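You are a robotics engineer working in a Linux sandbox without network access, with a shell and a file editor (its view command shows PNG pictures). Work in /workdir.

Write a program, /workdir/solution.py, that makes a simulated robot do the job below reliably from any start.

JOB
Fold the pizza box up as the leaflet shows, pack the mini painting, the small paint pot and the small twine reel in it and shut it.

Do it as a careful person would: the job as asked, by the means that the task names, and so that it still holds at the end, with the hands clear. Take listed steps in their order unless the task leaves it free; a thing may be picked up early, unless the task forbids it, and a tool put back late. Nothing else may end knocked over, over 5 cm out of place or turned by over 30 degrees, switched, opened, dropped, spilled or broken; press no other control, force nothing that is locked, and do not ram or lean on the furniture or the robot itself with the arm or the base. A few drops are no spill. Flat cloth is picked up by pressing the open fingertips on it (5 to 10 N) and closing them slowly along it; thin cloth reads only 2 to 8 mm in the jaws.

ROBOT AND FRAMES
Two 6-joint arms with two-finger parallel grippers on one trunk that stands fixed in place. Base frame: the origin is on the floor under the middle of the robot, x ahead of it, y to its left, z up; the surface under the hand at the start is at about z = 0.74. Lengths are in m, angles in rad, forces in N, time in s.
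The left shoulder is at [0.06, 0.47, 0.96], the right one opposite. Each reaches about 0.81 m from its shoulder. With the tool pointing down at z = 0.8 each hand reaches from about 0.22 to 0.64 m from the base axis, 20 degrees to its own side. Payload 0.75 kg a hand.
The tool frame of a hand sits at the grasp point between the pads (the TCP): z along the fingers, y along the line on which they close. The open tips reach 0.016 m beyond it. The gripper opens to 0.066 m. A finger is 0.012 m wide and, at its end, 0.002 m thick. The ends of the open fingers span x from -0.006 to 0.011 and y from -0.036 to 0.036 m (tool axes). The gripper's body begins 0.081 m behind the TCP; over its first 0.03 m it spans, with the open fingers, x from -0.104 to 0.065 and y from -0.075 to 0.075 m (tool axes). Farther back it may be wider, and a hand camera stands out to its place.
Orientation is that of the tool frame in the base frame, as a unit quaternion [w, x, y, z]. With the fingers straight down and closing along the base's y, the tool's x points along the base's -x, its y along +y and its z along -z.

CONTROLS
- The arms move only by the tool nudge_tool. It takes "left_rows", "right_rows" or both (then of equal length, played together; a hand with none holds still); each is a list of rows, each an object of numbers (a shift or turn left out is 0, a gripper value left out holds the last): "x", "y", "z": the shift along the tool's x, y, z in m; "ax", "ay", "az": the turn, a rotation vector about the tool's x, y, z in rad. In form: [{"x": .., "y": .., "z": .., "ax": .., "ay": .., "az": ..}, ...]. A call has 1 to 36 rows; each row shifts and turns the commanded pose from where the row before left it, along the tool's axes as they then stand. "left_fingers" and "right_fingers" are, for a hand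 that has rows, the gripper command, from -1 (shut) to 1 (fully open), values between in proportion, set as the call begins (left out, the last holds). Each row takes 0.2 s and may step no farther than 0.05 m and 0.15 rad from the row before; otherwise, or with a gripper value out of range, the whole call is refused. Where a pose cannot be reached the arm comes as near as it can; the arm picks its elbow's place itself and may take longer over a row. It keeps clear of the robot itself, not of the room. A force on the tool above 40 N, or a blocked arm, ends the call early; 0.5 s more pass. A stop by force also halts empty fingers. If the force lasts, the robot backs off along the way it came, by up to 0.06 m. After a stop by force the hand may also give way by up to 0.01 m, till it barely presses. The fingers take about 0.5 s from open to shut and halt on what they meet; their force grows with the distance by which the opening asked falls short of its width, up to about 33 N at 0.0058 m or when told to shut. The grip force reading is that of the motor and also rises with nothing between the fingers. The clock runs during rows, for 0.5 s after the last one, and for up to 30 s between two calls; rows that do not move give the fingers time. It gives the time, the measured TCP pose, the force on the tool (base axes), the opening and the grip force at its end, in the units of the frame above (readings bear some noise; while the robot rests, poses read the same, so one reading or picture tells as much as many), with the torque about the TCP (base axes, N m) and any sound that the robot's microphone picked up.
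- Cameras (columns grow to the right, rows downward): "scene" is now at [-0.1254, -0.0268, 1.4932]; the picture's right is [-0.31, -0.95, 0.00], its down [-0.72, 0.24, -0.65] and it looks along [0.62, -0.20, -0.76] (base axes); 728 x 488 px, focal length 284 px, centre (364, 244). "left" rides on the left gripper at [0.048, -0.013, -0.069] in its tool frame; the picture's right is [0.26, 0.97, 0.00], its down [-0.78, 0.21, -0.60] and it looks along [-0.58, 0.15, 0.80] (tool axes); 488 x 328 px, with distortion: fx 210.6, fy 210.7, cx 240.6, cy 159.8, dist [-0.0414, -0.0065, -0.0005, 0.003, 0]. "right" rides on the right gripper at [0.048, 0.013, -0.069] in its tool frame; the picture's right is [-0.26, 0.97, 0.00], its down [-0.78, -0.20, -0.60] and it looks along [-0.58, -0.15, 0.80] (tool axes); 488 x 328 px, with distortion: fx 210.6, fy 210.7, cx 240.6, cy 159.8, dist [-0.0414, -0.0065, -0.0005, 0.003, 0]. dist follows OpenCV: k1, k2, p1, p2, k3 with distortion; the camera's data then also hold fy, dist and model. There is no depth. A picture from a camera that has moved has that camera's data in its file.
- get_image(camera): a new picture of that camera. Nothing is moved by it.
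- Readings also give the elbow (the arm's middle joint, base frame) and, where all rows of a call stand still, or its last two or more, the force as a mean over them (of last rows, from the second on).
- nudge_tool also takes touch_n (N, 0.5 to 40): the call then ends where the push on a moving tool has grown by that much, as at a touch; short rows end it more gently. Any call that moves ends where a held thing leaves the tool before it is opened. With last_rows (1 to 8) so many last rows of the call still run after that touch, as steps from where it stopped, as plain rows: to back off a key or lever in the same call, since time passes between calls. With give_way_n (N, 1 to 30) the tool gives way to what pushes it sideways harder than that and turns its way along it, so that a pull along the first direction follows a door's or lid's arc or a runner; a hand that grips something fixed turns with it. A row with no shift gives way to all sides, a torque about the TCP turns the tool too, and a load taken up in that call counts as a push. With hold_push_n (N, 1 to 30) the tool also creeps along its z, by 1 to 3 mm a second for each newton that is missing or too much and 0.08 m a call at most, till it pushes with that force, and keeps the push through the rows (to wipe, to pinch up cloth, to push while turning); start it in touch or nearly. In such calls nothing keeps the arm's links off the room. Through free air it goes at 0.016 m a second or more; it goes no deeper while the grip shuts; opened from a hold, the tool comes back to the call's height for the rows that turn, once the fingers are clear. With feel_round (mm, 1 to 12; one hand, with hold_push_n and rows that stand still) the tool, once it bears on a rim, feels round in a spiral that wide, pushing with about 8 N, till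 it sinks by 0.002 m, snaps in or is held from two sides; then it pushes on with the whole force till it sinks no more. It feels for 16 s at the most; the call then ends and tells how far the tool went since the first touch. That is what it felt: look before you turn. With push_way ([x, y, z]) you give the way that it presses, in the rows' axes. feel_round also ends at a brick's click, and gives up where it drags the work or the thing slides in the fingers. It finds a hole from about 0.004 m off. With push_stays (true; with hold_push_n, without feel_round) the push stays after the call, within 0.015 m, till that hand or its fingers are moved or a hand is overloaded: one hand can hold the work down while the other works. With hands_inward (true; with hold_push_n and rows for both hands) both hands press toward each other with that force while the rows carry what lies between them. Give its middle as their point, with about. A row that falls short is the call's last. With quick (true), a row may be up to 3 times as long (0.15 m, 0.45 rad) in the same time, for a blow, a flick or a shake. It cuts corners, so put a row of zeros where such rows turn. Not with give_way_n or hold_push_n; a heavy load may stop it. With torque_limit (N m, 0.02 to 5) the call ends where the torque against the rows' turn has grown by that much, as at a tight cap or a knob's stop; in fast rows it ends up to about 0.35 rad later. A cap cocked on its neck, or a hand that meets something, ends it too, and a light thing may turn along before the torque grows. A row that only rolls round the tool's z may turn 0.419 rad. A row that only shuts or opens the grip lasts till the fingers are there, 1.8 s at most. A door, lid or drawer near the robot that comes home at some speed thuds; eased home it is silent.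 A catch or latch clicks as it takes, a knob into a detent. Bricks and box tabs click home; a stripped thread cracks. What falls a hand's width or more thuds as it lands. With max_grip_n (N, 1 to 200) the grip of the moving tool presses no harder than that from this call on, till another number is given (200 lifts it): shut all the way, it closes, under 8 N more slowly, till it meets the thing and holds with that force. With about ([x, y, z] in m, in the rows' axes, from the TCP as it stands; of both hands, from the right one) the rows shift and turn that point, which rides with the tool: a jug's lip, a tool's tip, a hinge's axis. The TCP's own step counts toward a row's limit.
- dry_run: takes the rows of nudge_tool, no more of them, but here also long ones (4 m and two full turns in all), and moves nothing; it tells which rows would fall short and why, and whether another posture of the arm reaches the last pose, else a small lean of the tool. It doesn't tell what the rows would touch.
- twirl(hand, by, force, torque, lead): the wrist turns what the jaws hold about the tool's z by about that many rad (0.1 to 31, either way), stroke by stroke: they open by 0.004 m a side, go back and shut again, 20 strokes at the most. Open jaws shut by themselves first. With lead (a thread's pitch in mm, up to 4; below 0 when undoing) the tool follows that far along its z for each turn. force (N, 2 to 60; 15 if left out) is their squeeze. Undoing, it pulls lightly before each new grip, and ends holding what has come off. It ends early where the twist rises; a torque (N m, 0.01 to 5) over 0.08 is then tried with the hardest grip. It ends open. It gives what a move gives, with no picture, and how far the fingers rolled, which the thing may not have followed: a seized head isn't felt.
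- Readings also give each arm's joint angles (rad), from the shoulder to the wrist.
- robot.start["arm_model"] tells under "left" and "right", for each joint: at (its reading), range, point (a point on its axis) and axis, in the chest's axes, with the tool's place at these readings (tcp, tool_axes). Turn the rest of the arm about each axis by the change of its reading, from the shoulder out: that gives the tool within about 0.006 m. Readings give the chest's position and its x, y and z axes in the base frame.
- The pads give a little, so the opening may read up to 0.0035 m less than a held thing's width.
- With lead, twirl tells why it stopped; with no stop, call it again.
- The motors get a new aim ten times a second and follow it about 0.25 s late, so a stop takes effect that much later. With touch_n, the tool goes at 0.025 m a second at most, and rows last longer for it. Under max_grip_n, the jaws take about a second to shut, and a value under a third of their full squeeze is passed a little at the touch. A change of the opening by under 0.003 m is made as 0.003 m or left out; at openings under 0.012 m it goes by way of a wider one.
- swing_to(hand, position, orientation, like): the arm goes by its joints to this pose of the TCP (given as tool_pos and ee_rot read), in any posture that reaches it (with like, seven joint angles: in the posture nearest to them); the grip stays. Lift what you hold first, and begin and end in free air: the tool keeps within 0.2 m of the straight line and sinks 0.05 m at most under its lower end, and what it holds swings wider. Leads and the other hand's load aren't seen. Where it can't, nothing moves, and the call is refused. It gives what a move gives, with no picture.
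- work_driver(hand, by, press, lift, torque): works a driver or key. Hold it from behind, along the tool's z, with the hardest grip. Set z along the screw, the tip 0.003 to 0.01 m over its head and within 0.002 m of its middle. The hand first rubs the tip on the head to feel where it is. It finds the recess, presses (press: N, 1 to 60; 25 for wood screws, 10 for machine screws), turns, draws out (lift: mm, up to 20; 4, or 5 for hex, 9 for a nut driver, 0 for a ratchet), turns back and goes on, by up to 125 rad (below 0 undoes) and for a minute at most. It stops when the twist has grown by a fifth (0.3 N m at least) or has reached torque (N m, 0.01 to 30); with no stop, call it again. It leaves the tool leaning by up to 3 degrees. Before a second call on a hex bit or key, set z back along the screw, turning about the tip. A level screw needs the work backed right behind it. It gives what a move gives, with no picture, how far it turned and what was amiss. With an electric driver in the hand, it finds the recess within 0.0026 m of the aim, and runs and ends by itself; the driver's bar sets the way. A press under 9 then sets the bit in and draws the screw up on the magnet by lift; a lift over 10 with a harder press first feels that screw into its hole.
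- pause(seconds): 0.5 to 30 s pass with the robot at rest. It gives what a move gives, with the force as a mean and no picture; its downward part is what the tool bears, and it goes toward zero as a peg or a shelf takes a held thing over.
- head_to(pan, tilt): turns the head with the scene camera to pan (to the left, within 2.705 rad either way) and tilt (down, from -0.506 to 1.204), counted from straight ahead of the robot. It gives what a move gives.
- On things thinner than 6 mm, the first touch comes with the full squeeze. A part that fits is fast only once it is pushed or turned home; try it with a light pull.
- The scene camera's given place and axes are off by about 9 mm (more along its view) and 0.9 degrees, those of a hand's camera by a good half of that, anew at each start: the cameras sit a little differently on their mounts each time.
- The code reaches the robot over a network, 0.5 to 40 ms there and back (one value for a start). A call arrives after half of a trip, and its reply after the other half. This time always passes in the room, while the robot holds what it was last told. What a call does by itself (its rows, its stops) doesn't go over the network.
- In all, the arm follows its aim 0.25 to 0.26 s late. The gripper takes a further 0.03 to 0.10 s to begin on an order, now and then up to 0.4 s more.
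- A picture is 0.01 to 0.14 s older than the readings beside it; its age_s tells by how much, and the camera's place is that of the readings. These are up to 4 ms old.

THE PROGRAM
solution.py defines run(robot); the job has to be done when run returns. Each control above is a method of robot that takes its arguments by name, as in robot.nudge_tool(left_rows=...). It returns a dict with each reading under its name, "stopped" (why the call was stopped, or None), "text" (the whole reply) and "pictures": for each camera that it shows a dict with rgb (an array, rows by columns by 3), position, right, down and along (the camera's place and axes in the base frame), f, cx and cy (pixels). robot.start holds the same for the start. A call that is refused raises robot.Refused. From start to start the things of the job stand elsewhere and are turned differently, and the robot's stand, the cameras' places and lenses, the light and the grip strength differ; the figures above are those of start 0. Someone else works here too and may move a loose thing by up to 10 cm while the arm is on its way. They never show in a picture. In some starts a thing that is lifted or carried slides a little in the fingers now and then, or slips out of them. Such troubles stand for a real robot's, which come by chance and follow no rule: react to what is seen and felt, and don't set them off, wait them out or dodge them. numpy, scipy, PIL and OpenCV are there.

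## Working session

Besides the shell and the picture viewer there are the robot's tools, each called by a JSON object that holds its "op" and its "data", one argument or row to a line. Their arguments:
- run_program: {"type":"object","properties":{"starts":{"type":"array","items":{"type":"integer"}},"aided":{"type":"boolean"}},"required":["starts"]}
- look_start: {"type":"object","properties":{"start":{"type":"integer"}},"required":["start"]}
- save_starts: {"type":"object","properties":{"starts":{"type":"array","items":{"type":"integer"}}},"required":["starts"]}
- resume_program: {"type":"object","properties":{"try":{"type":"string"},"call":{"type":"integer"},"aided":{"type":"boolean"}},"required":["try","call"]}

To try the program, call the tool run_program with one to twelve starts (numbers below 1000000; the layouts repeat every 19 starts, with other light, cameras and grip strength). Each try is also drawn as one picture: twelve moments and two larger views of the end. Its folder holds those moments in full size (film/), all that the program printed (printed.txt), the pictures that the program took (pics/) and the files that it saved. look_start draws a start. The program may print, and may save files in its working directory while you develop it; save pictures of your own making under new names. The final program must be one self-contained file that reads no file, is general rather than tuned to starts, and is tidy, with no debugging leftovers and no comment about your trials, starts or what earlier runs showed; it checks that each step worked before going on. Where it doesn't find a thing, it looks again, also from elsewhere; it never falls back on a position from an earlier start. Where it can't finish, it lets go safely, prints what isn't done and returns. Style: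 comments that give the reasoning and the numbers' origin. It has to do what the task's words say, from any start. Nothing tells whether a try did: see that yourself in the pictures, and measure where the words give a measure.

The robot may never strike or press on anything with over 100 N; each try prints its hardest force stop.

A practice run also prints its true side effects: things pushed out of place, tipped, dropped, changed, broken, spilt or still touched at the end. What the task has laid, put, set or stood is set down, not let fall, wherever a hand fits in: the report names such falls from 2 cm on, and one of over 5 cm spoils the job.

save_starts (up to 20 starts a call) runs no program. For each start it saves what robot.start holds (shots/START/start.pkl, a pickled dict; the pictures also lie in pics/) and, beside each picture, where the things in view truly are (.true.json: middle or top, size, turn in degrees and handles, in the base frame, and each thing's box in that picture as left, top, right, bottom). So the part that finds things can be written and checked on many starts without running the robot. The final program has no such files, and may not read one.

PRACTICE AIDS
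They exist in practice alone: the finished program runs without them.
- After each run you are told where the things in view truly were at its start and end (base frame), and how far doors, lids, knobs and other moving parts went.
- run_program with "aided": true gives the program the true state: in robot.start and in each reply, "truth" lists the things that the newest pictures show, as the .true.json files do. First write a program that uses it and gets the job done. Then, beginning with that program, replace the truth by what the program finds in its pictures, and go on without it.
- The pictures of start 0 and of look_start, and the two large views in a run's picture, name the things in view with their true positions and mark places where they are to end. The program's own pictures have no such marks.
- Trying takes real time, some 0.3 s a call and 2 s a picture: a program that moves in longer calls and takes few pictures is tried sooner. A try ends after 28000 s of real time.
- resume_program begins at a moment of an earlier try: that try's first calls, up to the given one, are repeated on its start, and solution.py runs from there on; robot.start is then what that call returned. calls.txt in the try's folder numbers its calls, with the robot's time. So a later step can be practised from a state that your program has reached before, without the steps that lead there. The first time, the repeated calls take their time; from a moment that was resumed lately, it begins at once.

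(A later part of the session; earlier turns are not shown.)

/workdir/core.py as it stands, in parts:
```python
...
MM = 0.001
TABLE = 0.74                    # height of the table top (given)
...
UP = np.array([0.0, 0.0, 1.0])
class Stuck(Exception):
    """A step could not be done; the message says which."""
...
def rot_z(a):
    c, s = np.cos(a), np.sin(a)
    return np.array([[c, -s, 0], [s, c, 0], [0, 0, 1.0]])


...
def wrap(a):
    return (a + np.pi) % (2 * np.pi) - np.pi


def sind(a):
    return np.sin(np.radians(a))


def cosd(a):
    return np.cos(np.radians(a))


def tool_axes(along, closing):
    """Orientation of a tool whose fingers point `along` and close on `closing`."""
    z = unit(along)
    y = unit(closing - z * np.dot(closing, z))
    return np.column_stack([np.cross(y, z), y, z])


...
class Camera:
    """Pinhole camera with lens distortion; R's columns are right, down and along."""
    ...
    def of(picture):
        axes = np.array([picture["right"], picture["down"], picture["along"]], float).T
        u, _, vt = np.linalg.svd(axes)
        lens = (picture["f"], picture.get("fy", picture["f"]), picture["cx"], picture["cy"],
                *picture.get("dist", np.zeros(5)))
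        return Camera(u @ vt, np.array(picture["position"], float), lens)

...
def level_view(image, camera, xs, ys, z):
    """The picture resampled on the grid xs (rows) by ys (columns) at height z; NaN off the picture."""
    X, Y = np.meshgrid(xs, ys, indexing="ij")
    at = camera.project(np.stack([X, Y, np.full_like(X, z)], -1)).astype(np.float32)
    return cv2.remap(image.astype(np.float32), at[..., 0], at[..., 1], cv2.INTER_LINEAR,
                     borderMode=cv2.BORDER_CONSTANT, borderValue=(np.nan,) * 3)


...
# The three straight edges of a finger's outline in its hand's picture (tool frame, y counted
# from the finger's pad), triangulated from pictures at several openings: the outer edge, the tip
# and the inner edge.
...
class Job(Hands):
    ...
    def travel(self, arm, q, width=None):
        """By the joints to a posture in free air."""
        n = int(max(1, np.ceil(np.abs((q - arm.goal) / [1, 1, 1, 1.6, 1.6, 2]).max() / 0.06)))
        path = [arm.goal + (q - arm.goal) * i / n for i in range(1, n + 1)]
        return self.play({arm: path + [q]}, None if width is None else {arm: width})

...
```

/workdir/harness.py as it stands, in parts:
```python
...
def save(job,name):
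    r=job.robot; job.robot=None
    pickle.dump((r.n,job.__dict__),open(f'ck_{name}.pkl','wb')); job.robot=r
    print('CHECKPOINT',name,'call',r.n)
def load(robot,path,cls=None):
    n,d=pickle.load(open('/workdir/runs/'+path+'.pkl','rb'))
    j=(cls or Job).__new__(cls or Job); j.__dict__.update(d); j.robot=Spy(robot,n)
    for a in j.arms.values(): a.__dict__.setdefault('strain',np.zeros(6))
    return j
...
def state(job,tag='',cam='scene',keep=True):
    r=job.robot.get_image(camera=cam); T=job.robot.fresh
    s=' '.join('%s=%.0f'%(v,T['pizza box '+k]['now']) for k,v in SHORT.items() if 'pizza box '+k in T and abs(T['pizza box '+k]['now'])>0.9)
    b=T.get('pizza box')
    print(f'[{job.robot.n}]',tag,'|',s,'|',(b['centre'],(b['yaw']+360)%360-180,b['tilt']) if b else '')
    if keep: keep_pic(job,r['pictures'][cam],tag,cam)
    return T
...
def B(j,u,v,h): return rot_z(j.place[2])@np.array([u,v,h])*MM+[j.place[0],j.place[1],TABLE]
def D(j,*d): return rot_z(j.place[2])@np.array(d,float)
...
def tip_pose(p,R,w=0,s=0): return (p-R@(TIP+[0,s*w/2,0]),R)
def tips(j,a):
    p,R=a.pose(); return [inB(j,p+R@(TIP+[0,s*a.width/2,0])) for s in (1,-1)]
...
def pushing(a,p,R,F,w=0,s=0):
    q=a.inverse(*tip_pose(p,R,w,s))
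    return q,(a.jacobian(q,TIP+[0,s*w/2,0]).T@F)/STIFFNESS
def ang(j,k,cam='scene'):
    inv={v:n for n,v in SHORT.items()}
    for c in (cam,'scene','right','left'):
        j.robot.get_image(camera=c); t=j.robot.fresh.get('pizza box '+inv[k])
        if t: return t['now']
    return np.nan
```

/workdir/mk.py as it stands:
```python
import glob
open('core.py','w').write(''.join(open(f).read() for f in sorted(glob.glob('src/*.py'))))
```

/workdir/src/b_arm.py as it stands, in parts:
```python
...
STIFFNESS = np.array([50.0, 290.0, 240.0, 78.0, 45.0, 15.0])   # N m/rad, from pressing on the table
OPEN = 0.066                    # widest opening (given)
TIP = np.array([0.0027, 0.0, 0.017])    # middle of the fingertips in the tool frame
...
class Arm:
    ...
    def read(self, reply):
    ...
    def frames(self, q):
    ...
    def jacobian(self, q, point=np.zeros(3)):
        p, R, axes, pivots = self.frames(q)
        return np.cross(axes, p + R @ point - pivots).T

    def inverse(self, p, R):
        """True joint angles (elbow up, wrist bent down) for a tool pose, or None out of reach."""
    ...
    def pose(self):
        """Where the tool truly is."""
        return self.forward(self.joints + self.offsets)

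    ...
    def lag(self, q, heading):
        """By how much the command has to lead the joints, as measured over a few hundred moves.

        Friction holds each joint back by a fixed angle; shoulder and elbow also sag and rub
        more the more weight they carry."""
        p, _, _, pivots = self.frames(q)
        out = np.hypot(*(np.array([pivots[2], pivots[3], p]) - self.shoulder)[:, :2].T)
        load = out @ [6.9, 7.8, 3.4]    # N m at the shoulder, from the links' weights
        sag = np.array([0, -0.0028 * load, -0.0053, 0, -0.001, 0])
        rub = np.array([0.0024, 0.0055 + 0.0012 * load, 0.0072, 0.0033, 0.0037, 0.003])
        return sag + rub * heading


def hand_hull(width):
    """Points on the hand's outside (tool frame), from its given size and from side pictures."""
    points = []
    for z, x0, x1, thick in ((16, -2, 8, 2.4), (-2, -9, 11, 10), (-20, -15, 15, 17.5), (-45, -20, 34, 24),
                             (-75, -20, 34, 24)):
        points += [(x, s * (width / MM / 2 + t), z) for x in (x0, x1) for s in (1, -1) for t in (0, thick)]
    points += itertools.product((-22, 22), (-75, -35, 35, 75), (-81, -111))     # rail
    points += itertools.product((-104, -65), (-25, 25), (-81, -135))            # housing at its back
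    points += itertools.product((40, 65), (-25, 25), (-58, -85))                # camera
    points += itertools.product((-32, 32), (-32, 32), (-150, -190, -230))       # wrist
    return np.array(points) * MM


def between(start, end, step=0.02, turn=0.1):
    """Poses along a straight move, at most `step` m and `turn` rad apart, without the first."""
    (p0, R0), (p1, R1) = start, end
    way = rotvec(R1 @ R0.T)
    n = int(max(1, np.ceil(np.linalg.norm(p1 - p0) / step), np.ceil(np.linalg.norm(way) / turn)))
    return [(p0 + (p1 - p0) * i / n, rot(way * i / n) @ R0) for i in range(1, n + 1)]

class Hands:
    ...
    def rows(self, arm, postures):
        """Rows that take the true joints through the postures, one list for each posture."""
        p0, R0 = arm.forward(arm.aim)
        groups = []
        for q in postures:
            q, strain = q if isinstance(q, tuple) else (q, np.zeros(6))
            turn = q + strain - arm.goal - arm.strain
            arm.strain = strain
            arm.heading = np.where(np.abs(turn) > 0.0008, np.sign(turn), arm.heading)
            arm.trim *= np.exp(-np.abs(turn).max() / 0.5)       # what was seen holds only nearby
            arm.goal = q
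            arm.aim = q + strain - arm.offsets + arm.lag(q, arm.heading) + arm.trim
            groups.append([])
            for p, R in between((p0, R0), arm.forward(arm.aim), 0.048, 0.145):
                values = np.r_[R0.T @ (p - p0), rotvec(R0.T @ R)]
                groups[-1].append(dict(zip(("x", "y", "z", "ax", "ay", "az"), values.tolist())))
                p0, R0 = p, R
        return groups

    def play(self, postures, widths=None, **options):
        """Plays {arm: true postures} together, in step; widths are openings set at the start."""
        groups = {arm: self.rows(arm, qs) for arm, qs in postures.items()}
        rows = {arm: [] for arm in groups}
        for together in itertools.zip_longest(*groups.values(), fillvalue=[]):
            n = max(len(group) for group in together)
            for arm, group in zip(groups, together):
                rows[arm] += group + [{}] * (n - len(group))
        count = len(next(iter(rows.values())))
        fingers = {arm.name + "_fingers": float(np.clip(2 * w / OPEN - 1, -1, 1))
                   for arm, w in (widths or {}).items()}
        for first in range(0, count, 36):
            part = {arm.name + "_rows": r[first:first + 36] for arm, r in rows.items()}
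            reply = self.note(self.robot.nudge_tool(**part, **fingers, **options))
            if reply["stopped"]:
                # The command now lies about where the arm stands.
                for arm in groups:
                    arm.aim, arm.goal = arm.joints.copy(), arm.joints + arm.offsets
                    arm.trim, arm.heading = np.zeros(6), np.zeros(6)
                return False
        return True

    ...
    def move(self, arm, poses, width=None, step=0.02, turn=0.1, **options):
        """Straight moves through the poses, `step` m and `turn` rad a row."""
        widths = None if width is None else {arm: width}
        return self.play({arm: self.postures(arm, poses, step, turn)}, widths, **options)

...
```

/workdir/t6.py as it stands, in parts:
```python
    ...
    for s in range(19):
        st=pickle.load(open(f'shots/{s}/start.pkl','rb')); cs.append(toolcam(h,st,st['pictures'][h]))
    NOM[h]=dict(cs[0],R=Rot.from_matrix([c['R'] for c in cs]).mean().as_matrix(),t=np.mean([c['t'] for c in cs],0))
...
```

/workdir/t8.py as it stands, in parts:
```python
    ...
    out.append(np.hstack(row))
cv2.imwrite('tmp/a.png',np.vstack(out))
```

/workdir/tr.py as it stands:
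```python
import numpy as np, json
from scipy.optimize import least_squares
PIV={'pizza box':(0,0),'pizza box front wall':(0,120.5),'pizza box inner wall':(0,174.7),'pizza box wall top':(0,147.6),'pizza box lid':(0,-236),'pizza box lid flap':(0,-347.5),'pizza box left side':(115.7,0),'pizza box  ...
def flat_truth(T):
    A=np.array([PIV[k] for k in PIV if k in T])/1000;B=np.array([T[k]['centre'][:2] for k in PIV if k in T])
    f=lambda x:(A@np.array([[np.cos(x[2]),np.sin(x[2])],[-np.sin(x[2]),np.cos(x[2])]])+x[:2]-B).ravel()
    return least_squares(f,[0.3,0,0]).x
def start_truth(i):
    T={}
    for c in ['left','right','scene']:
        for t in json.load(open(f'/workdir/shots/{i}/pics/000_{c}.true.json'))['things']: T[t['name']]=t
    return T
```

{"op": "resume_program", "data": {
  "try": "008_start12",
  "call": 34,
  "aided": true
}}

```text
start 12: the program ran to its end; ended at 159 s after 82 calls; force stops 1, the hardest at 40 N; side effects: none; picture: runs/027_start12/film.png
truly, at the start (base frame, m): pizza box middle [0.368, -0.109, 0.741], turned 165.0 degrees; mini painting middle [0.455, 0.193, 0.752], turned -92.0 degrees; pizza box inside top [0.367, -0.11, 0.743], turned 165.0 degrees; small paint pot middle [0.365, 0.197, 0.754], turned -92.0 degrees; small twine reel middle [0.288, 0.199, 0.754], turned -92.0 degrees; pizza box right side middle [0.256, -0.079, 0.741], turned to 0.0 degrees (shut 90.0, open 0.0); pizza box right front ear middle [0.287, 0.039, 0.741], turned to -0.0 degrees (shut 90.0, open 0.0); pizza box front wall middle [0.399, 0.008, 0.741], turned to -0.0 degrees (shut 90.0, open 0.0); pizza box right back ear middle [0.226, -0.196, 0.741], turned to 0.0 degrees (shut 90.0, open 0.0); pizza box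 wall top middle [0.406, 0.034, 0.741], turned to -0.0 degrees (shut 90.0, open 0.0); pizza box inner wall middle [0.412, 0.06, 0.741], turned to 0.0 degrees (shut 90.0, open 0.0); pizza box back wall middle [0.337, -0.226, 0.741], turned to -0.0 degrees (shut 90.0, open 0.0); pizza box left side middle [0.48, -0.138, 0.741], turned to 0.0 degrees (shut 90.0, open 0.0); pizza box left front ear middle [0.511, -0.02, 0.741], turned to -0.0 degrees (shut 90.0, open 0.0); pizza box left back ear middle [0.449, -0.255, 0.741], turned to 0.0 degrees (shut 90.0, open 0.0); kit tray middle [0.375, 0.196, 0.745], turned -92.0 degrees
truly, at the end (base frame, m): pizza box middle [0.363, -0.118, 0.741], turned 165.0 degrees; mini painting middle [0.455, 0.193, 0.752], turned -92.0 degrees; pizza box inside top [0.363, -0.12, 0.743], turned 165.0 degrees; small paint pot middle [0.365, 0.197, 0.754], turned -92.0 degrees; small twine reel middle [0.288, 0.199, 0.754], turned -92.0 degrees; pizza box left side middle [0.475, -0.147, 0.742], turned to 0.3 degrees (shut 90.0, open 0.0); pizza box left front ear middle [0.506, -0.029, 0.742], turned to 0.2 degrees (shut 90.0, open 0.0); box leaflet middle [0.643, -0.112, 0.873], turned -87.0 degrees; pizza box left back ear middle [0.444, -0.264, 0.742], turned to 0.4 degrees (shut 90.0, open 0.0); pizza box front wall middle [0.393, -0.001, 0.742], turned to 0.0 degrees (shut 90.0, open 0.0); pizza box wall top middle [0.4, 0.025, 0.742], turned to -0.0 degrees (shut 90.0, open 0.0); pizza box back wall middle [0.333, -0.235, 0.742], turned to 0.0 degrees (shut 90.0, open 0.0); pizza box inner wall middle [0.407, 0.051, 0.742], turned to -0.0 degrees (shut 90.0, open 0.0); pizza box right side middle [0.251, -0.089, 0.742], turned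 to 0.1 degrees (shut 90.0, open 0.0); pizza box right front ear middle [0.282, 0.029, 0.742], turned to 0.2 degrees (shut 90.0, open 0.0); pizza box left lid wing middle [0.405, -0.377, 0.742], turned to 0.1 degrees (shut 90.0, open 0.0)
truly, parts that move: pizza box right side turns from 90 (shut) to 0 (open) degrees: 0 at the start, 0 to 0.1 on the way, 0.1 at the end; pizza box right front ear turns from 90 (shut) to 0 (open) degrees: -0 at the start, -0 to 0.2 on the way, 0.2 at the end; pizza box front wall turns from 90 (shut) to 0 (open) degrees: -0 at the start, -0 to 0.2 on the way, 0 at the end; pizza box right back ear turns from 90 (shut) to 0 (open) degrees: 0 at the start, 0 to 0.3 on the way, 0.3 at the end; pizza box wall top turns from 90 (shut) to 0 (open) degrees: -0 at the start, -0 to -0 on the way, -0 at the end; pizza box inner wall turns from 90 (shut) to 0 (open) degrees: 0 at the start, 0 to 0 on the way, -0 at the end; pizza box back wall turns from 90 (shut) to 0 (open) degrees: -0 at the start, -0 to 0.2 on the way, 0 at the end; pizza box left side turns from 90 (shut) to 0 (open) degrees: 0 at the start, 0 to 14.6 on the way, 0.3 at the end
G 8 N 22 closed A [78.5  3. ] B [140.1   0.4] w 61.7 Fz 28 grip 7.1
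t2 A [78.3  3.4] B [139.9   5.7] w 61.7 Fz 17 grip 6.8 wall 6.2
t4 A [78.4  3.2] B [139.6   7.6] w 61.4 Fz 15 grip 6.0 wall 8.5
t6 A [78.5  3.4] B [139.6   9.9] w 61.4 Fz 16 grip 6.0 wall 10.0
t7 A [80.4  3.4] B [121.    8.1] w 40.9 Fz 17 grip 0.9 wall 0.1
[51] free |  | ([0.367, -0.11, 0.741], -15.0, 0)
   [56] STOPPED stopped in row 1 (right hand): the force on the tool passed its limit at 40 N (the readings are from after the stop); the commanded pose is now the measured one
G 13 N 30 closed A [80.9  3.4] B [141.7   0.6] w 60.8 Fz 1 grip 0.1
t8 A [83.7  3.5] B [139.9  11.4] w 56.7 Fz 11 grip 11.0 wall 13.0
t9 A [83.6  3.7] B [139.3  12.6] w 56.4 Fz 12 grip 10.8 wall 14.3
t10 A [83.5  3.7] B [139.1  13.3] w 56.4 Fz 12 grip 10.6 wall 14.6
t11 A [86.5  3.3] B [122.4  10.2] w 36.6 Fz 14 grip 0.0 wall 0.1
[77] free |  | ([0.366, -0.113, 0.741], -15.0, 0)
G 17 N 34 closed A [81.1  3.1] B [139.4   0.8] w 58.3 Fz 19 grip 8.1
t4 A [81.   3.4] B [138.8   7.9] w 58.0 Fz 15 grip 15.5 wall 8.5
t6 A [80.9  3.4] B [138.3   9.7] w 57.7 Fz 16 grip 14.4 wall 10.7
t7 A [80.9  3.4] B [138.2  10.5] w 57.7 Fz 17 grip 14.7 wall 11.8
t8 A [85.5  3.6] B [121.4   8.7] w 36.3 Fz 18 grip 0.1 wall 0.1
[97] free |  | ([0.363, -0.115, 0.741], -15.0, 0)
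G 21 N 38 closed A [81.1  3.3] B [137.2   0.9] w 56.1 Fz 19 grip 7.8
t2 A [81.1  3.3] B [136.9   5.6] w 55.8 Fz 20 grip 18.6 wall 5.9
t4 A [81.3  3.4] B [136.7   7.4] w 55.5 Fz 22 grip 18.7 wall 8.1
t6 A [81.   3.4] B [136.1   9.5] w 55.5 Fz 19 grip 17.6 wall 10.6
t7 A [92.8  3.3] B [95.   3.5] w 2.2 Fz 23 grip 1.5 wall 0.3
[115] free |  | ([0.363, -0.118, 0.741], -15.0, 0)
```

```bash
cd /workdir; python3 - <<'E'
s=open('src/b_arm.py').read()
s=s.replace("""            turn = q + strain - arm.goal - arm.strain
            arm.strain = strain
""","""            turn = q - arm.goal if np.abs(q - arm.goal).max() > 1e-4 else strain - arm.strain
            arm.strain = strain
""")
s=s.replace("arm.trim, arm.heading = np.zeros(6), np.zeros(6)\n                return False","arm.trim, arm.heading, arm.strain = np.zeros((3, 6))\n                return False")
open('src/b_arm.py','w').write(s)
E
python3 mk.py
cat > solution.py <<'E'
import sys; sys.path.insert(0,'/workdir')
from harness import *
def line(j,a,tag):
    L=j.robot.last; t=tips(j,a)
    return '%s A %s B %s w %.1f F %s grip %.1f'%(tag,t[0][[0,2]],t[1][[0,2]],a.width*1e3,(rot_z(j.place[2]).T@L['right_contact_force'])[[0,2]],L['right_grip_force'])
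def run(robot):
    j=load(robot,'008_start12/ck_cal'); a=j.arms['right']; l=j.arms['left']
    def R_(t): return tool_axes(D(j,sind(t),0,-cosd(t)),D(j,-1,0,0))   # -y finger is the outer (far) one
    for G,N,P in ((16,34,3),(19,38,3),(23,42,3)):
        t0=-2.6; R=R_(t0); w=0.066; ua=78
        j.travel(a,a.inverse(*tip_pose(B(j,ua,0,60),R,w,1)),w)
        j.move(a,[tip_pose(B(j,ua,0,8),R,w,1)],step=0.01,max_grip_n=200)
        j.play({a:[pushing(a,B(j,ua,0,3),R,-UP*f,w,1) for f in np.linspace(0,20,6)]})
        j.play({a:[pushing(a,B(j,ua,0,3),R,-UP*20,w,1)]*5},{a:0},max_grip_n=9); print('G',G,'N',N,line(j,a,'closed'))
        ua,va=tips(j,a)[0][:2]; w=a.width; log=[]
        for t in (0,2,4,6,8,10,12,14,16,18,21,25,30,35,40):
            k=min(1,t/4)
            if not j.play({a:[pushing(a,B(j,ua,va,3),R_(t),D(j,-P*k,0,-20-(N-20)*k),w,1)]},{a:0},max_grip_n=G if t>=6 else 9): return
            log.append(line(j,a,'t%d'%t)); log[-1]+=' wall %.1f'%ang(j,'fS','right')
            if a.width<0.05: break
        print('\n'.join(log[-4:] if len(log)<12 else log))
        if a.width>0.05: save(j,'wall')
        j.play({a:[a.goal]*2},{a:OPEN},max_grip_n=200)
        j.move(a,[(a.pose()[0]+UP*0.06,a.pose()[1])]); T=state(j,'free','right')
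        if ang(j,'fS','right')>3: break
E
```

```text
(no output)
```

{"op": "resume_program", "data": {
  "try": "008_start12",
  "call": 34,
  "aided": true
}}

```text
start 12: the program ran to its end; ended at 102 s after 25 calls; force stops 1, the hardest at 40 N; side effects: kit box is still touched; picture: runs/028_start12/film.png
truly, at the start (base frame, m): pizza box middle [0.368, -0.109, 0.741], turned 165.0 degrees; mini painting middle [0.455, 0.193, 0.752], turned -92.0 degrees; pizza box inside top [0.367, -0.11, 0.743], turned 165.0 degrees; small paint pot middle [0.365, 0.197, 0.754], turned -92.0 degrees; small twine reel middle [0.288, 0.199, 0.754], turned -92.0 degrees; pizza box right side middle [0.256, -0.079, 0.741], turned to 0.0 degrees (shut 90.0, open 0.0); pizza box right front ear middle [0.287, 0.039, 0.741], turned to -0.0 degrees (shut 90.0, open 0.0); pizza box front wall middle [0.399, 0.008, 0.741], turned to -0.0 degrees (shut 90.0, open 0.0); pizza box right back ear middle [0.226, -0.196, 0.741], turned to 0.0 degrees (shut 90.0, open 0.0); pizza box wall top middle [0.406, 0.034, 0.741], turned to -0.0 degrees (shut 90.0, open 0.0); pizza box inner wall middle [0.412, 0.06, 0.741], turned to 0.0 degrees (shut 90.0, open 0.0); pizza box back wall middle [0.337, -0.226, 0.741], turned to -0.0 degrees (shut 90.0, open 0.0); pizza box left side middle [0.48, -0.138, 0.741], turned to 0.0 degrees (shut 90.0, open 0.0); pizza box left front ear middle [0.511, -0.02, 0.741], turned to -0.0 degrees (shut 90.0, open 0.0); pizza box left back ear middle [0.449, -0.255, 0.741], turned to 0.0 degrees (shut 90.0, open 0.0); kit tray middle [0.375, 0.196, 0.745], turned -92.0 degrees
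truly, at the end (base frame, m): pizza box middle [0.366, -0.109, 0.741], turned 165.0 degrees; mini painting middle [0.455, 0.193, 0.752], turned -92.0 degrees; pizza box inside top [0.366, -0.111, 0.743], turned 165.0 degrees; small paint pot middle [0.365, 0.197, 0.754], turned -92.0 degrees; small twine reel middle [0.288, 0.199, 0.754], turned -92.0 degrees; pizza box left side middle [0.478, -0.138, 0.745], turned to 8.7 degrees (shut 90.0, open 0.0); pizza box left front ear middle [0.509, -0.02, 0.745], turned to -0.0 degrees (shut 90.0, open 0.0); pizza box left back ear middle [0.447, -0.254, 0.745], turned to 0.1 degrees (shut 90.0, open 0.0); pizza box front wall middle [0.397, 0.008, 0.742], turned to 0.1 degrees (shut 90.0, open 0.0); pizza box back wall middle [0.336, -0.226, 0.742], turned to 0.1 degrees (shut 90.0, open 0.0); box leaflet middle [0.643, -0.112, 0.873], turned -87.0 degrees; pizza box wall top middle [0.404, 0.034, 0.742], turned to -0.0 degrees (shut 90.0, open 0.0); pizza box inner wall middle [0.411, 0.06, 0.742], turned to -0.0 degrees (shut 90.0, open 0.0); pizza box right side middle [0.254, -0.08, 0.742], turned to 0.0 degrees (shut 90.0, open 0.0); pizza box left lid wing middle [0.408, -0.367, 0.742], turned to 0.0 degrees (shut 90.0, open 0.0); pizza box right front ear middle [0.286, 0.039, 0.742], turned to -0.0 degrees (shut 90.0, open 0.0)
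truly, parts that move: pizza box right side turns from 90 (shut) to 0 (open) degrees: 0 at the start, 0 to 0 on the way, 0 at the end; pizza box right front ear turns from 90 (shut) to 0 (open) degrees: -0 at the start, -0 to -0 on the way, -0 at the end; pizza box front wall turns from 90 (shut) to 0 (open) degrees: -0 at the start, -0 to 0.1 on the way, 0.1 at the end; pizza box right back ear turns from 90 (shut) to 0 (open) degrees: 0 at the start, 0 to 0 on the way, 0 at the end; pizza box wall top turns from 90 (shut) to 0 (open) degrees: -0 at the start, -0 to -0 on the way, -0 at the end; pizza box inner wall turns from 90 (shut) to 0 (open) degrees: 0 at the start, 0 to 0 on the way, -0 at the end; pizza box back wall turns from 90 (shut) to 0 (open) degrees: -0 at the start, -0 to 0.1 on the way, 0.1 at the end; pizza box left side turns from 90 (shut) to 0 (open) degrees: 0 at the start, 0 to 26 on the way, 8.7 at the end
G 16 N 34 closed A [78.7  3. ] B [140.3   0.4] w 61.7 F [-6.5 27. ] grip 9.0
   [59] STOPPED stopped in row 1 (right hand): the force on the tool passed its limit at 40 N (the readings are from after the stop); the commanded pose is now the measured one
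```

```bash
cd /workdir; cat tg.py | head -30; python3 - <<'E'
import pickle,json,numpy as np,cv2
from core import *
tiles=[]
for s in range(19):
    st=pickle.load(open(f'shots/{s}/start.pkl','rb'))
    p=st['pictures']['scene']; cam=Camera.of(p)
    xs=np.arange(0.85,0.05,-0.004); ys=np.arange(0.55,-0.8,-0.004)
    v=np.nan_to_num(level_view(p['rgb'],cam,xs,ys,TABLE)).astype(np.uint8)[...,::-1].copy()
    for x in (0.18,0.5): cv2.line(v,(0,int((0.85-x)/0.004)),(400,int((0.85-x)/0.004)),(0,0,255),1)
    cv2.line(v,(int(0.55/0.004),0),(int(0.55/0.004),300),(0,0,255),1)
    cv2.putText(v,str(s),(4,20),0,0.7,(0,255,255),2); tiles.append(v)
    T={t['name']:t for t in json.load(open(f'shots/{s}/pics/000_scene.true.json'))['things']}
    for c in ('left','right'): T.update({t['name']:t for t in json.load(open(f'shots/{s}/pics/000_{c}.true.json'))['things']})
    print(s,[(k[:5],T[k]['centre'][:2],T[k]['yaw']) for k in ('pizza box','kit tray','box leaflet') if k in T])
tiles.append(tiles[0]*0)
cv2.imwrite('tmp/a.png',np.vstack([np.hstack(tiles[i:i+4]) for i in range(0,20,4)]))
E
```

```text
from tr import *
for i in range(19):
    T=start_truth(i); p=flat_truth(T); l=T.get('box leaflet'); t=T['kit tray']
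    s=T.get([k for k in T if 'shirt' in k or 'cloth' in k or 'rag' in k][0]) if any('shirt' in k or 'cloth' in k or 'rag' in k for k in T) else None
    print(i,'box %.3f %.3f %5.1f'%(p[0],p[1],np.degrees(p[2])),'| leaf',l and (l['centre'][:2],l['yaw'],l['size']),'| tray',t['centre'][:2],t['yaw'],'|',[k for k in T if not k.startswith('pizza') and k not in('box leaflet','kit tray','mini painting','small paint pot','small twine reel')])
0 [('pizza', [0.372, -0.217], -175.0), ('kit t', [0.372, 0.1], -99.0)]
1 [('pizza', [0.348, -0.054], 145.0), ('kit t', [0.436, 0.253], -102.0)]
2 [('pizza', [0.33, -0.053], 157.0), ('kit t', [0.471, 0.261], 107.0)]
3 [('pizza', [0.418, -0.153], -171.0), ('kit t', [0.411, 0.168], 97.0)]
4 [('pizza', [0.349, -0.105], -168.0), ('kit t', [0.361, 0.204], -85.0)]
5 [('pizza', [0.293, -0.194], 177.0), ('kit t', [0.457, 0.136], 73.0), ('box l', [0.58, -0.266], -94.0)]
6 [('pizza', [0.381, -0.15], 161.0), ('kit t', [0.55, 0.116], 88.0)]
7 [('pizza', [0.327, -0.166], 173.0), ('kit t', [0.365, 0.148], -75.0)]
8 [('pizza', [0.309, -0.058], 165.0), ('kit t', [0.474, 0.292], -93.0)]
9 [('pizza', [0.257, -0.065], -174.0), ('kit t', [0.467, 0.264], 104.0), ('box l', [0.621, -0.154], -95.0)]
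10 [('pizza', [0.386, -0.138], 179.0), ('kit t', [0.477, 0.21], 72.0)]
11 [('pizza', [0.383, -0.257], -153.0), ('kit t', [0.428, 0.104], -86.0)]
12 [('pizza', [0.368, -0.109], 165.0), ('kit t', [0.375, 0.196], -92.0)]
13 [('pizza', [0.385, -0.135], 176.0), ('kit t', [0.44, 0.198], 99.0)]
14 [('pizza', [0.323, -0.203], -179.0), ('kit t', [0.488, 0.096], -72.0), ('box l', [0.635, -0.231], -93.0)]
15 [('pizza', [0.299, -0.081], -169.0), ('kit t', [0.38, 0.267], 92.0)]
16 [('pizza', [0.347, -0.064], -171.0)]
17 [('pizza', [0.311, -0.056], 167.0), ('kit t', [0.403, 0.266], -97.0)]
18 [('pizza', [0.5, -0.242], 178.0), ('kit t', [0.454, 0.122], -110.0)]
```

View /workdir/tmp/a.png

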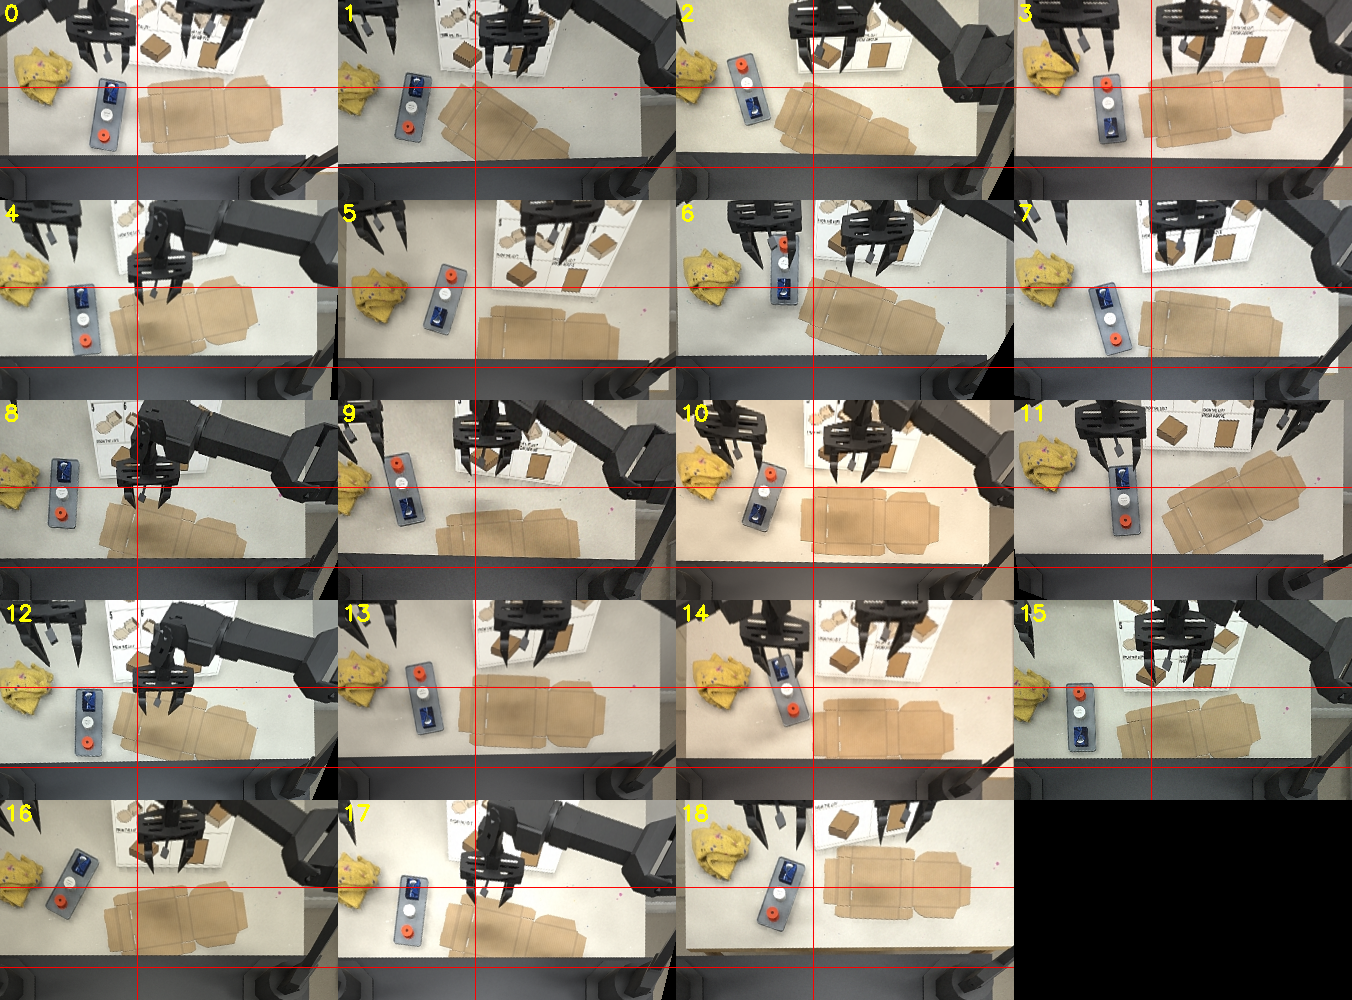

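```bash
cd /workdir; python3 - <<'E'
s=open('src/b_arm.py').read()
s=s.replace('''        return sag + rub * heading

''','''        return sag + rub * heading

    def pressing(self, p, R, point, force, before):
        """The posture that puts the tool's `point` at p, and the strain that pushes with force.

        A call ends at a reading of 40 N, and the reading includes the joints' friction on the
        way from the posture `before`: the force is cut down where the two would pass 36 N."""
        q = self.inverse(p - R @ point, R)
        if q is None:
            raise Stuck("the %s arm does not reach" % self.name)
        torque = self.jacobian(q, point).T @ force
        heading = np.where(np.abs(q - before) > 0.0008, np.sign(q - before), np.sign(torque))
        friction = STIFFNESS * (self.lag(q, heading) - self.lag(q, 0))
        both = np.vstack([self.jacobian(q), self.frames(q)[2].T]).T
        for share in np.arange(1, 0.3, -0.05):
            self.predicted = np.linalg.solve(both, share * torque + friction)[:3]
            if np.linalg.norm(self.predicted) < 36:
                break
        self.share = share
        return q, share * torque / STIFFNESS

''')
open('src/b_arm.py','w').write(s)
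E
python3 mk.py
cat > ops.py <<'E'
from harness import *
def sync_truth(j):
    """dev: box place from the truth"""
    for c in ('scene','right','left'):
        j.robot.get_image(camera=c); T=j.robot.fresh
        if 'pizza box' in T: break
    b=T['pizza box']; yaw=np.radians(b['yaw']-180)
    if 'pizza box lid' in T and 'pizza box front wall' in T and abs(T['pizza box back wall']['now'] if 'pizza box back wall' in T else 0)<2:
        d=np.array(T['pizza box front wall']['pivot'])-T['pizza box lid']['pivot']; yaw=np.arctan2(-d[0],d[1])
    j.place=np.array([*b['centre'][:2],wrap(yaw)]); return j.place
def line(j,a,tag):
    L=j.robot.last; t=tips(j,a)
    return '%s A %s B %s w %.1f F %s pred %s sh %.2f grip %.1f'%(tag,t[0],t[1],a.width*1e3,np.array(L[a.name+'_contact_force']),-a.predicted,a.share,L[a.name+'_grip_force'])
def pinch(j,a,crease,out,d,tmax,first,key,s=1,G=14,verbose=True):
    """crease: point (u,v) on the crease; out: direction; s: which finger is the inner one"""
    o=D(j,*out,0); anchor=B(j,*crease,3)-o*d*MM
    R=lambda t: tool_axes(o*sind(t)-UP*cosd(t),-s*(o*cosd(t)+UP*sind(t)))
    tip=lambda w: TIP+[0,s*w/2,0]
    t0=-2.6 if first else 0
    j.travel(a,a.inverse(anchor+UP*0.07-R(t0)@tip(OPEN),R(t0)),OPEN)
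    j.move(a,[(anchor+UP*0.005-R(t0)@tip(OPEN),R(t0))],step=0.012,max_grip_n=200)
    j.play({a:[a.pressing(anchor,R(t0),tip(OPEN),-UP*f,a.goal+np.array([0,-1,-1,0,0,0])*0) for f in np.linspace(0,20,6)]})
    p,Rn=a.pose(); anchor[:2]=(p+Rn@tip(OPEN))[:2]
    def step(t,w,N,P,cmd,G,n=1):
        q=a.pressing(anchor,R(t),tip(w),-UP*N-o*P,a.goal)
        ok=j.play({a:[q]*n},{a:cmd},max_grip_n=G)
        if verbose: print(line(j,a,'t%d'%t),'wall',ang(j,key,a.name))
        if not ok: raise Stuck('stop')
    if first:
        step(t0,0.062,20,0,0,9,4); w=a.width
        for t,N,P,g in ((0,22,0,9),(3,28,2,9),(6,32,3,16),(10,32,3,16),(14,32,3,16),(20,30,3,15),(28,26,2,14),(36,24,0,14),(44,24,0,13),(50,24,0,13)):
            if t>tmax: break
            step(t,a.width,N,P,0,g)
            if a.width<0.75*w: break
    else:
        t=0
        for k in range(20):
            w=a.width; cmd=max(w-0.008,0)
            step(t,(w+cmd)/2,24,0,cmd,G)
            touching=a.width>cmd+0.0012
            if t>=tmax and a.width>w-0.001: break
            if touching or t>0: t=min(tmax,t+7)
    w=a.width
    # let go: unload, open while backing out along the fingers
    p,Rn=a.pose(); A=p+Rn@tip(w); back=-Rn[:,2]
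    j.play({a:[a.inverse(A+UP*0.003-Rn@tip(w),Rn)]*2},max_grip_n=200)
    j.move(a,[(A+UP*0.003-Rn@tip(OPEN),Rn)],width=OPEN)
    j.move(a,[(A+back*0.07-Rn@tip(OPEN),Rn)])
    return ang(j,key,a.name)
E
cat > solution.py <<'E'
import sys; sys.path.insert(0,'/workdir')
from ops import *
def run(robot):
    j=load(robot,'008_start12/ck_cal'); a=j.arms['right']
    r=pinch(j,a,(91.7,0),(1,0),14,50,True,'fS'); print('rest',r,sync_truth(j)); save(j,'s1')
    for k in range(3):
        d=min(50,61-48*cosd(r))
        r=pinch(j,a,(91.7,0),(1,0),d,50 if d<35 else 36,False,'fS'); print('d',d,'rest',r,sync_truth(j)); state(j,'stage')
        if r>84: break
    save(j,'far')
E
```

```text
(no output)
```

{"op": "resume_program", "data": {
  "try": "008_start12",
  "call": 34,
  "aided": true
}}

```text
start 12: the program ran to its end; ended at 160 s after 115 calls; force stops 1, the hardest at 47 N; side effects: none; picture: runs/029_start12/film.png
truly, at the start (base frame, m): pizza box middle [0.368, -0.109, 0.741], turned 165.0 degrees; mini painting middle [0.455, 0.193, 0.752], turned -92.0 degrees; pizza box inside top [0.367, -0.11, 0.743], turned 165.0 degrees; small paint pot middle [0.365, 0.197, 0.754], turned -92.0 degrees; small twine reel middle [0.288, 0.199, 0.754], turned -92.0 degrees; pizza box right side middle [0.256, -0.079, 0.741], turned to 0.0 degrees (shut 90.0, open 0.0); pizza box right front ear middle [0.287, 0.039, 0.741], turned to -0.0 degrees (shut 90.0, open 0.0); pizza box front wall middle [0.399, 0.008, 0.741], turned to -0.0 degrees (shut 90.0, open 0.0); pizza box right back ear middle [0.226, -0.196, 0.741], turned to 0.0 degrees (shut 90.0, open 0.0); pizza box wall top middle [0.406, 0.034, 0.741], turned to -0.0 degrees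 (shut 90.0, open 0.0); pizza box inner wall middle [0.412, 0.06, 0.741], turned to 0.0 degrees (shut 90.0, open 0.0); pizza box back wall middle [0.337, -0.226, 0.741], turned to -0.0 degrees (shut 90.0, open 0.0); pizza box left side middle [0.48, -0.138, 0.741], turned to 0.0 degrees (shut 90.0, open 0.0); pizza box left front ear middle [0.511, -0.02, 0.741], turned to -0.0 degrees (shut 90.0, open 0.0); pizza box left back ear middle [0.449, -0.255, 0.741], turned to 0.0 degrees (shut 90.0, open 0.0); kit tray middle [0.375, 0.196, 0.745], turned -92.0 degrees
truly, at the end (base frame, m): pizza box middle [0.269, -0.082, 0.742], turned 164.0 degrees; mini painting middle [0.455, 0.193, 0.752], turned -92.0 degrees; pizza box inside top [0.268, -0.084, 0.743], turned 164.0 degrees; small paint pot middle [0.365, 0.197, 0.754], turned -92.0 degrees; small twine reel middle [0.288, 0.199, 0.754], turned -92.0 degrees; pizza box left side middle [0.363, -0.11, 0.765], turned to 73.5 degrees (shut 90.0, open 0.0); pizza box left back ear middle [0.33, -0.225, 0.764], turned to -0.7 degrees (shut 90.0, open 0.0); pizza box left front ear middle [0.397, 0.008, 0.765], turned to -0.3 degrees (shut 90.0, open 0.0); pizza box back wall middle [0.235, -0.198, 0.741], turned to 0.1 degrees (shut 90.0, open 0.0); pizza box front wall middle [0.302, 0.034, 0.742], turned to -0.2 degrees (shut 90.0, open 0.0); pizza box wall top middle [0.31, 0.06, 0.742], turned to -0.1 degrees (shut 90.0, open 0.0); pizza box inner wall middle [0.317, 0.086, 0.742], turned to -0.0 degrees (shut 90.0, open 0.0); pizza box right side middle [0.157, -0.05, 0.742], turned to 0.3 degrees (shut 90.0, open 0.0); pizza box left lid wing middle [0.303, -0.342, 0.742], turned to 0.3 degrees (shut 90.0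, open 0.0); pizza box right back ear middle [0.124, -0.165, 0.742], turned to 0.4 degrees (shut 90.0, open 0.0); pizza box right front ear middle [0.192, 0.068, 0.742], turned to 0.2 degrees (shut 90.0, open 0.0)
truly, parts that move: pizza box right side turns from 90 (shut) to 0 (open) degrees: 0 at the start, 0 to 0.3 on the way, 0.3 at the end; pizza box right front ear turns from 90 (shut) to 0 (open) degrees: -0 at the start, -0 to 0.3 on the way, 0.2 at the end; pizza box front wall turns from 90 (shut) to 0 (open) degrees: -0 at the start, -0.2 to 0.4 on the way, -0.2 at the end; pizza box right back ear turns from 90 (shut) to 0 (open) degrees: 0 at the start, 0 to 0.6 on the way, 0.4 at the end; pizza box wall top turns from 90 (shut) to 0 (open) degrees: -0 at the start, -0.1 to -0 on the way, -0.1 at the end; pizza box inner wall turns from 90 (shut) to 0 (open) degrees: 0 at the start, 0 to 0 on the way, -0 at the end; pizza box back wall turns from 90 (shut) to 0 (open) degrees: -0 at the start, -0 to 0.9 on the way, 0.1 at the end; pizza box left side turns from 90 (shut) to 0 (open) degrees: 0 at the start, 0 to 134.3 on the way, 73.5 at the end
 8.8  7.  13.3] pred [12.4 15.6 15.7] sh 1.00 grip 4.7 wall 48.1
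t28 A [83.1 -1.8  4.5] B [117.9  -2.1  23. ] w 39.4 F [ 9.1  6.5 16. ] pred [11.  15.7 15.3] sh 1.00 grip 12.4 wall 55.4
t35 A [83.  -1.6  4.4] B [115.5  -2.   26.7] w 39.4 F [ 1.4 -3.7 29.5] pred [ 0.2 -0.4 33.2] sh 1.00 grip 12.3 wall 61.9
t42 A [82.9 -1.   4.7] B [112.2  -1.8  30.6] w 39.1 F [ 0.2 -5.  31.9] pred [ 0.3  0.1 33.3] sh 1.00 grip 12.9 wall 69.1
t49 A [82.8 -0.5  5.2] B [108.7  -1.6  33.9] w 38.7 F [-3.2 -7.4 35.6] pred [ 0.4  0.5 33.3] sh 1.00 grip 12.3 wall 75.7
t50 A [82.8 -0.4  5.1] B [108.2  -1.4  34.3] w 38.7 F [-2.7 -9.1 36.8] pred [ 0.4  0.5 33.3] sh 1.00 grip 12.0 wall 76.7
   [111] STOPPED stopped in row 2 (right hand): the force on the tool passed its limit at 47 N (the readings are from after the stop); the commanded pose is now the measured one
d 17.784698972694713 rest 40.2 [ 0.3 -0.1 -0.3]
[116] stage | fS=40 | ([0.321, -0.099, 0.741], -17.0, 0)
t0 A [68.9 -0.6  3.3] B [127.2  -0.4   3.3] w 58.3 F [ 5.9  5.9 12.1] pred [16.1 15.1 16. ] sh 1.00 grip 0.1 wall 40.2
t0 A [69.7 -0.4  3.1] B [120.5  -0.3   3.2] w 50.8 F [ 5.7  6.3 12.2] pred [15.9 15.1 16. ] sh 1.00 grip 1.2 wall 49.4
t0 A [70.  -0.6  3.2] B [113.4  -0.4   3.3] w 43.4 F [ 6.6  6.3 12.9] pred [15.7 15.1 16. ] sh 1.00 grip 2.2 wall 59.6
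t0 A [70.2 -0.6  3.3] B [107.4  -0.5   3.3] w 37.2 F [ 8.2  7.2 11.4] pred [15.4 15.  16. ] sh 1.00 grip 2.3 wall 67.2
t7 A [70.8 -0.7  3.5] B [99.8 -1.   6.8] w 29.1 F [8.2 8.2 9.4] pred [13.9 15.1 16. ] sh 1.00 grip 1.9 wall 83.0
t14 A [70.6 -2.2  3.5] B [91.8 -2.5  8.5] w 21.7 F [6.8 6.4 7.7] pred [12.4 15.2 15.8] sh 1.00 grip 2.7 wall 96.4
t21 A [73.3 -4.6  4. ] B [87.3 -4.8  9.3] w 14.9 F [7.  4.1 8.2] pred [11.  15.4 15.5] sh 1.00 grip 2.9 wall 103.8
t28 A [76.2 -5.5  4. ] B [82.5 -5.6  7.3] w 7.1 F [-0.6 -2.  23.8] pred [ 0.2 -0.5 33. ] sh 1.00 grip 1.3 wall 111.2
t35 A [78.5 -5.2  4.3] B [80.3 -5.2  5.6] w 2.2 F [-0.5 -6.6 26. ] pred [ 0.3 -0.  33.2] sh 1.00 grip 14.5 wall 123.0
t42 A [78.6 -5.3  4.3] B [80.3 -5.3  5.8] w 2.2 F [-1.7 -5.2 30.6] pred [ 0.4  0.4 33.3] sh 1.00 grip 13.6 wall 128.5
t49 A [78.7 -5.1  4.1] B [80.1 -5.1  5.7] w 2.2 F [ -5.9 -14.1  29.7] pred [ -6.  -14.3  32.5] sh 0.85 grip 13.5 wall 134.1
t50 A [78.6 -4.7  4. ] B [80.  -4.7  5.7] w 2.2 F [ -4.9 -12.3  28.4] pred [ -5.9 -14.3  31.4] sh 0.80 grip 14.3 wall 134.3
d 24.33779062553718 rest 73.5 [ 0.3 -0.1 -0.3]
[149] stage | fS=74 | ([0.269, -0.082, 0.742], -16.0, 0)
CHECKPOINT far call 149
```

```bash
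cd /workdir; head -42 runs/029_start12/printed.txt | sed 's/pred.*sh/sh/' | cut -c1-150
```

```text
t-2 A [77.6 -0.3  3.2] B [139.8   0.3   0.9] w 62.3 F [ 6.7  4.9 13.7] sh 1.00 grip 7.4 wall 0.5
t0 A [77.3 -0.4  3.3] B [139.6   0.1   3.4] w 62.3 F [ 7.9  6.3 14.5] sh 1.00 grip 7.2 wall 3.6
t3 A [77.5 -0.2  3.4] B [139.5   0.4   6.6] w 62.0 F [10.4  4.7 18.2] sh 1.00 grip 6.4 wall 7.2
t6 A [77.7 -0.3  3.4] B [138.7   0.2   9.7] w 61.4 F [11.3  6.5 20.8] sh 0.95 grip 14.9 wall 11.2
t10 A [77.5 -0.3  3.3] B [137.7   0.3  13.8] w 61.1 F [12.4  6.7 24.1] sh 1.00 grip 13.1 wall 16.4
t14 A [77.3 -0.5  3.6] B [135.9  -0.1  18.5] w 60.5 F [ 7.6  2.1 21.4] sh 1.00 grip 15.9 wall 21.8
t20 A [76.9 -0.9  3.7] B [133.2  -0.7  24.1] w 59.8 F [12.8  6.4 20.3] sh 1.00 grip 12.8 wall 29.4
t28 A [81.9 -1.6  4.2] B [102.3  -1.3  14.6] w 22.9 F [ 2.5  2.  11.7] sh 1.00 grip 0.0 wall 8.4
rest 8.4 [ 0.4 -0.1 -0.3]
CHECKPOINT s1 call 58
t0 A [79.3 -0.3  3.2] B [137.9  -0.1   3.6] w 58.6 F [ 6.7  6.1 16. ] sh 1.00 grip 1.1 wall 8.8
t0 A [79.3 -0.4  3.2] B [137.3  -0.1   3.9] w 58.0 F [ 8.7  7.9 14.2] sh 1.00 grip 11.8 wall 9.1
t7 A [82.4 -1.9  3.5] B [134.1  -1.8  10.1] w 52.1 F [10.2  7.4 12.9] sh 1.00 grip 6.5 wall 16.3
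t14 A [85.  -4.1  3.8] B [129.   -4.4  14.7] w 45.3 F [10.6  7.8 14.1] sh 1.00 grip 5.6 wall 21.2
t21 A [83.9 -4.9  3.9] B [125.9  -5.4  20.1] w 45.0 F [ 9.6  6.7 15.3] sh 1.00 grip 12.4 wall 28.2
t28 A [83.6 -4.6  4.1] B [123.4  -5.1  25.1] w 45.0 F [ 7.   5.3 16.5] sh 1.00 grip 12.0 wall 35.1
t35 A [83.7 -4.6  4.4] B [120.7  -5.1  30.1] w 45.0 F [ 0.8 -2.7 28.5] sh 1.00 grip 11.6 wall 42.0
t42 A [83.7 -4.6  4.4] B [117.4  -4.9  34.2] w 45.0 F [-4.3 -5.9 34.1] sh 1.00 grip 11.6 wall 48.6
t49 A [83.8 -4.2  4.1] B [114.   -4.6  37.5] w 45.0 F [-6.  -8.4 36.7] sh 1.00 grip 12.8 wall 54.4
t50 A [83.7 -3.9  4.1] B [113.2  -4.   38.1] w 45.0 F [-5.2 -8.1 37.4] sh 1.00 grip 12.4 wall 55.5
d 13.514928017776562 rest 25.8 [ 0.3 -0.1 -0.3]
[87] stage | fS=26 | ([0.33, -0.1, 0.741], -16.0, 0)
t0 A [74.   1.7  3. ] B [132.6   2.2   3. ] w 58.6 F [-3.4 -2.3 35.2] sh 1.00 grip 3.2 wall 26.0
t0 A [73.9  1.5  3.4] B [131.9   2.1   3.6] w 58.0 F [ 4.6  4.6 17.6] sh 1.00 grip 11.0 wall 26.7
t7 A [77.8  1.1  3.9] B [129.5   1.4  10.6] w 52.1 F [ 5.5  4.7 12.4] sh 1.00 grip 5.5 wall 36.2
t14 A [81.6  0.2  3.8] B [125.8   0.1  14.8] w 45.6 F [ 9.5  7.1 14.4] sh 1.00 grip 6.1 wall 42.7
t21 A [83.7 -1.5  4. ] B [121.3  -2.   18.5] w 40.3 F [ 8.8  7.  13.3] sh 1.00 grip 4.7 wall 48.1
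t28 A [83.1 -1.8  4.5] B [117.9  -2.1  23. ] w 39.4 F [ 9.1  6.5 16. ] sh 1.00 grip 12.4 wall 55.4
t35 A [83.  -1.6  4.4] B [115.5  -2.   26.7] w 39.4 F [ 1.4 -3.7 29.5] sh 1.00 grip 12.3 wall 61.9
t42 A [82.9 -1.   4.7] B [112.2  -1.8  30.6] w 39.1 F [ 0.2 -5.  31.9] sh 1.00 grip 12.9 wall 69.1
t49 A [82.8 -0.5  5.2] B [108.7  -1.6  33.9] w 38.7 F [-3.2 -7.4 35.6] sh 1.00 grip 12.3 wall 75.7
t50 A [82.8 -0.4  5.1] B [108.2  -1.4  34.3] w 38.7 F [-2.7 -9.1 36.8] sh 1.00 grip 12.0 wall 76.7
   [111] STOPPED stopped in row 2 (right hand): the force on the tool passed its limit at 47 N (the readings are from after the stop); the commanded p
d 17.784698972694713 rest 40.2 [ 0.3 -0.1 -0.3]
[116] stage | fS=40 | ([0.321, -0.099, 0.741], -17.0, 0)
t0 A [68.9 -0.6  3.3] B [127.2  -0.4   3.3] w 58.3 F [ 5.9  5.9 12.1] sh 1.00 grip 0.1 wall 40.2
t0 A [69.7 -0.4  3.1] B [120.5  -0.3   3.2] w 50.8 F [ 5.7  6.3 12.2] sh 1.00 grip 1.2 wall 49.4
t0 A [70.  -0.6  3.2] B [113.4  -0.4   3.3] w 43.4 F [ 6.6  6.3 12.9] sh 1.00 grip 2.2 wall 59.6
t0 A [70.2 -0.6  3.3] B [107.4  -0.5   3.3] w 37.2 F [ 8.2  7.2 11.4] sh 1.00 grip 2.3 wall 67.2
t7 A [70.8 -0.7  3.5] B [99.8 -1.   6.8] w 29.1 F [8.2 8.2 9.4] sh 1.00 grip 1.9 wall 83.0
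t14 A [70.6 -2.2  3.5] B [91.8 -2.5  8.5] w 21.7 F [6.8 6.4 7.7] sh 1.00 grip 2.7 wall 96.4
t21 A [73.3 -4.6  4. ] B [87.3 -4.8  9.3] w 14.9 F [7.  4.1 8.2] sh 1.00 grip 2.9 wall 103.8
```

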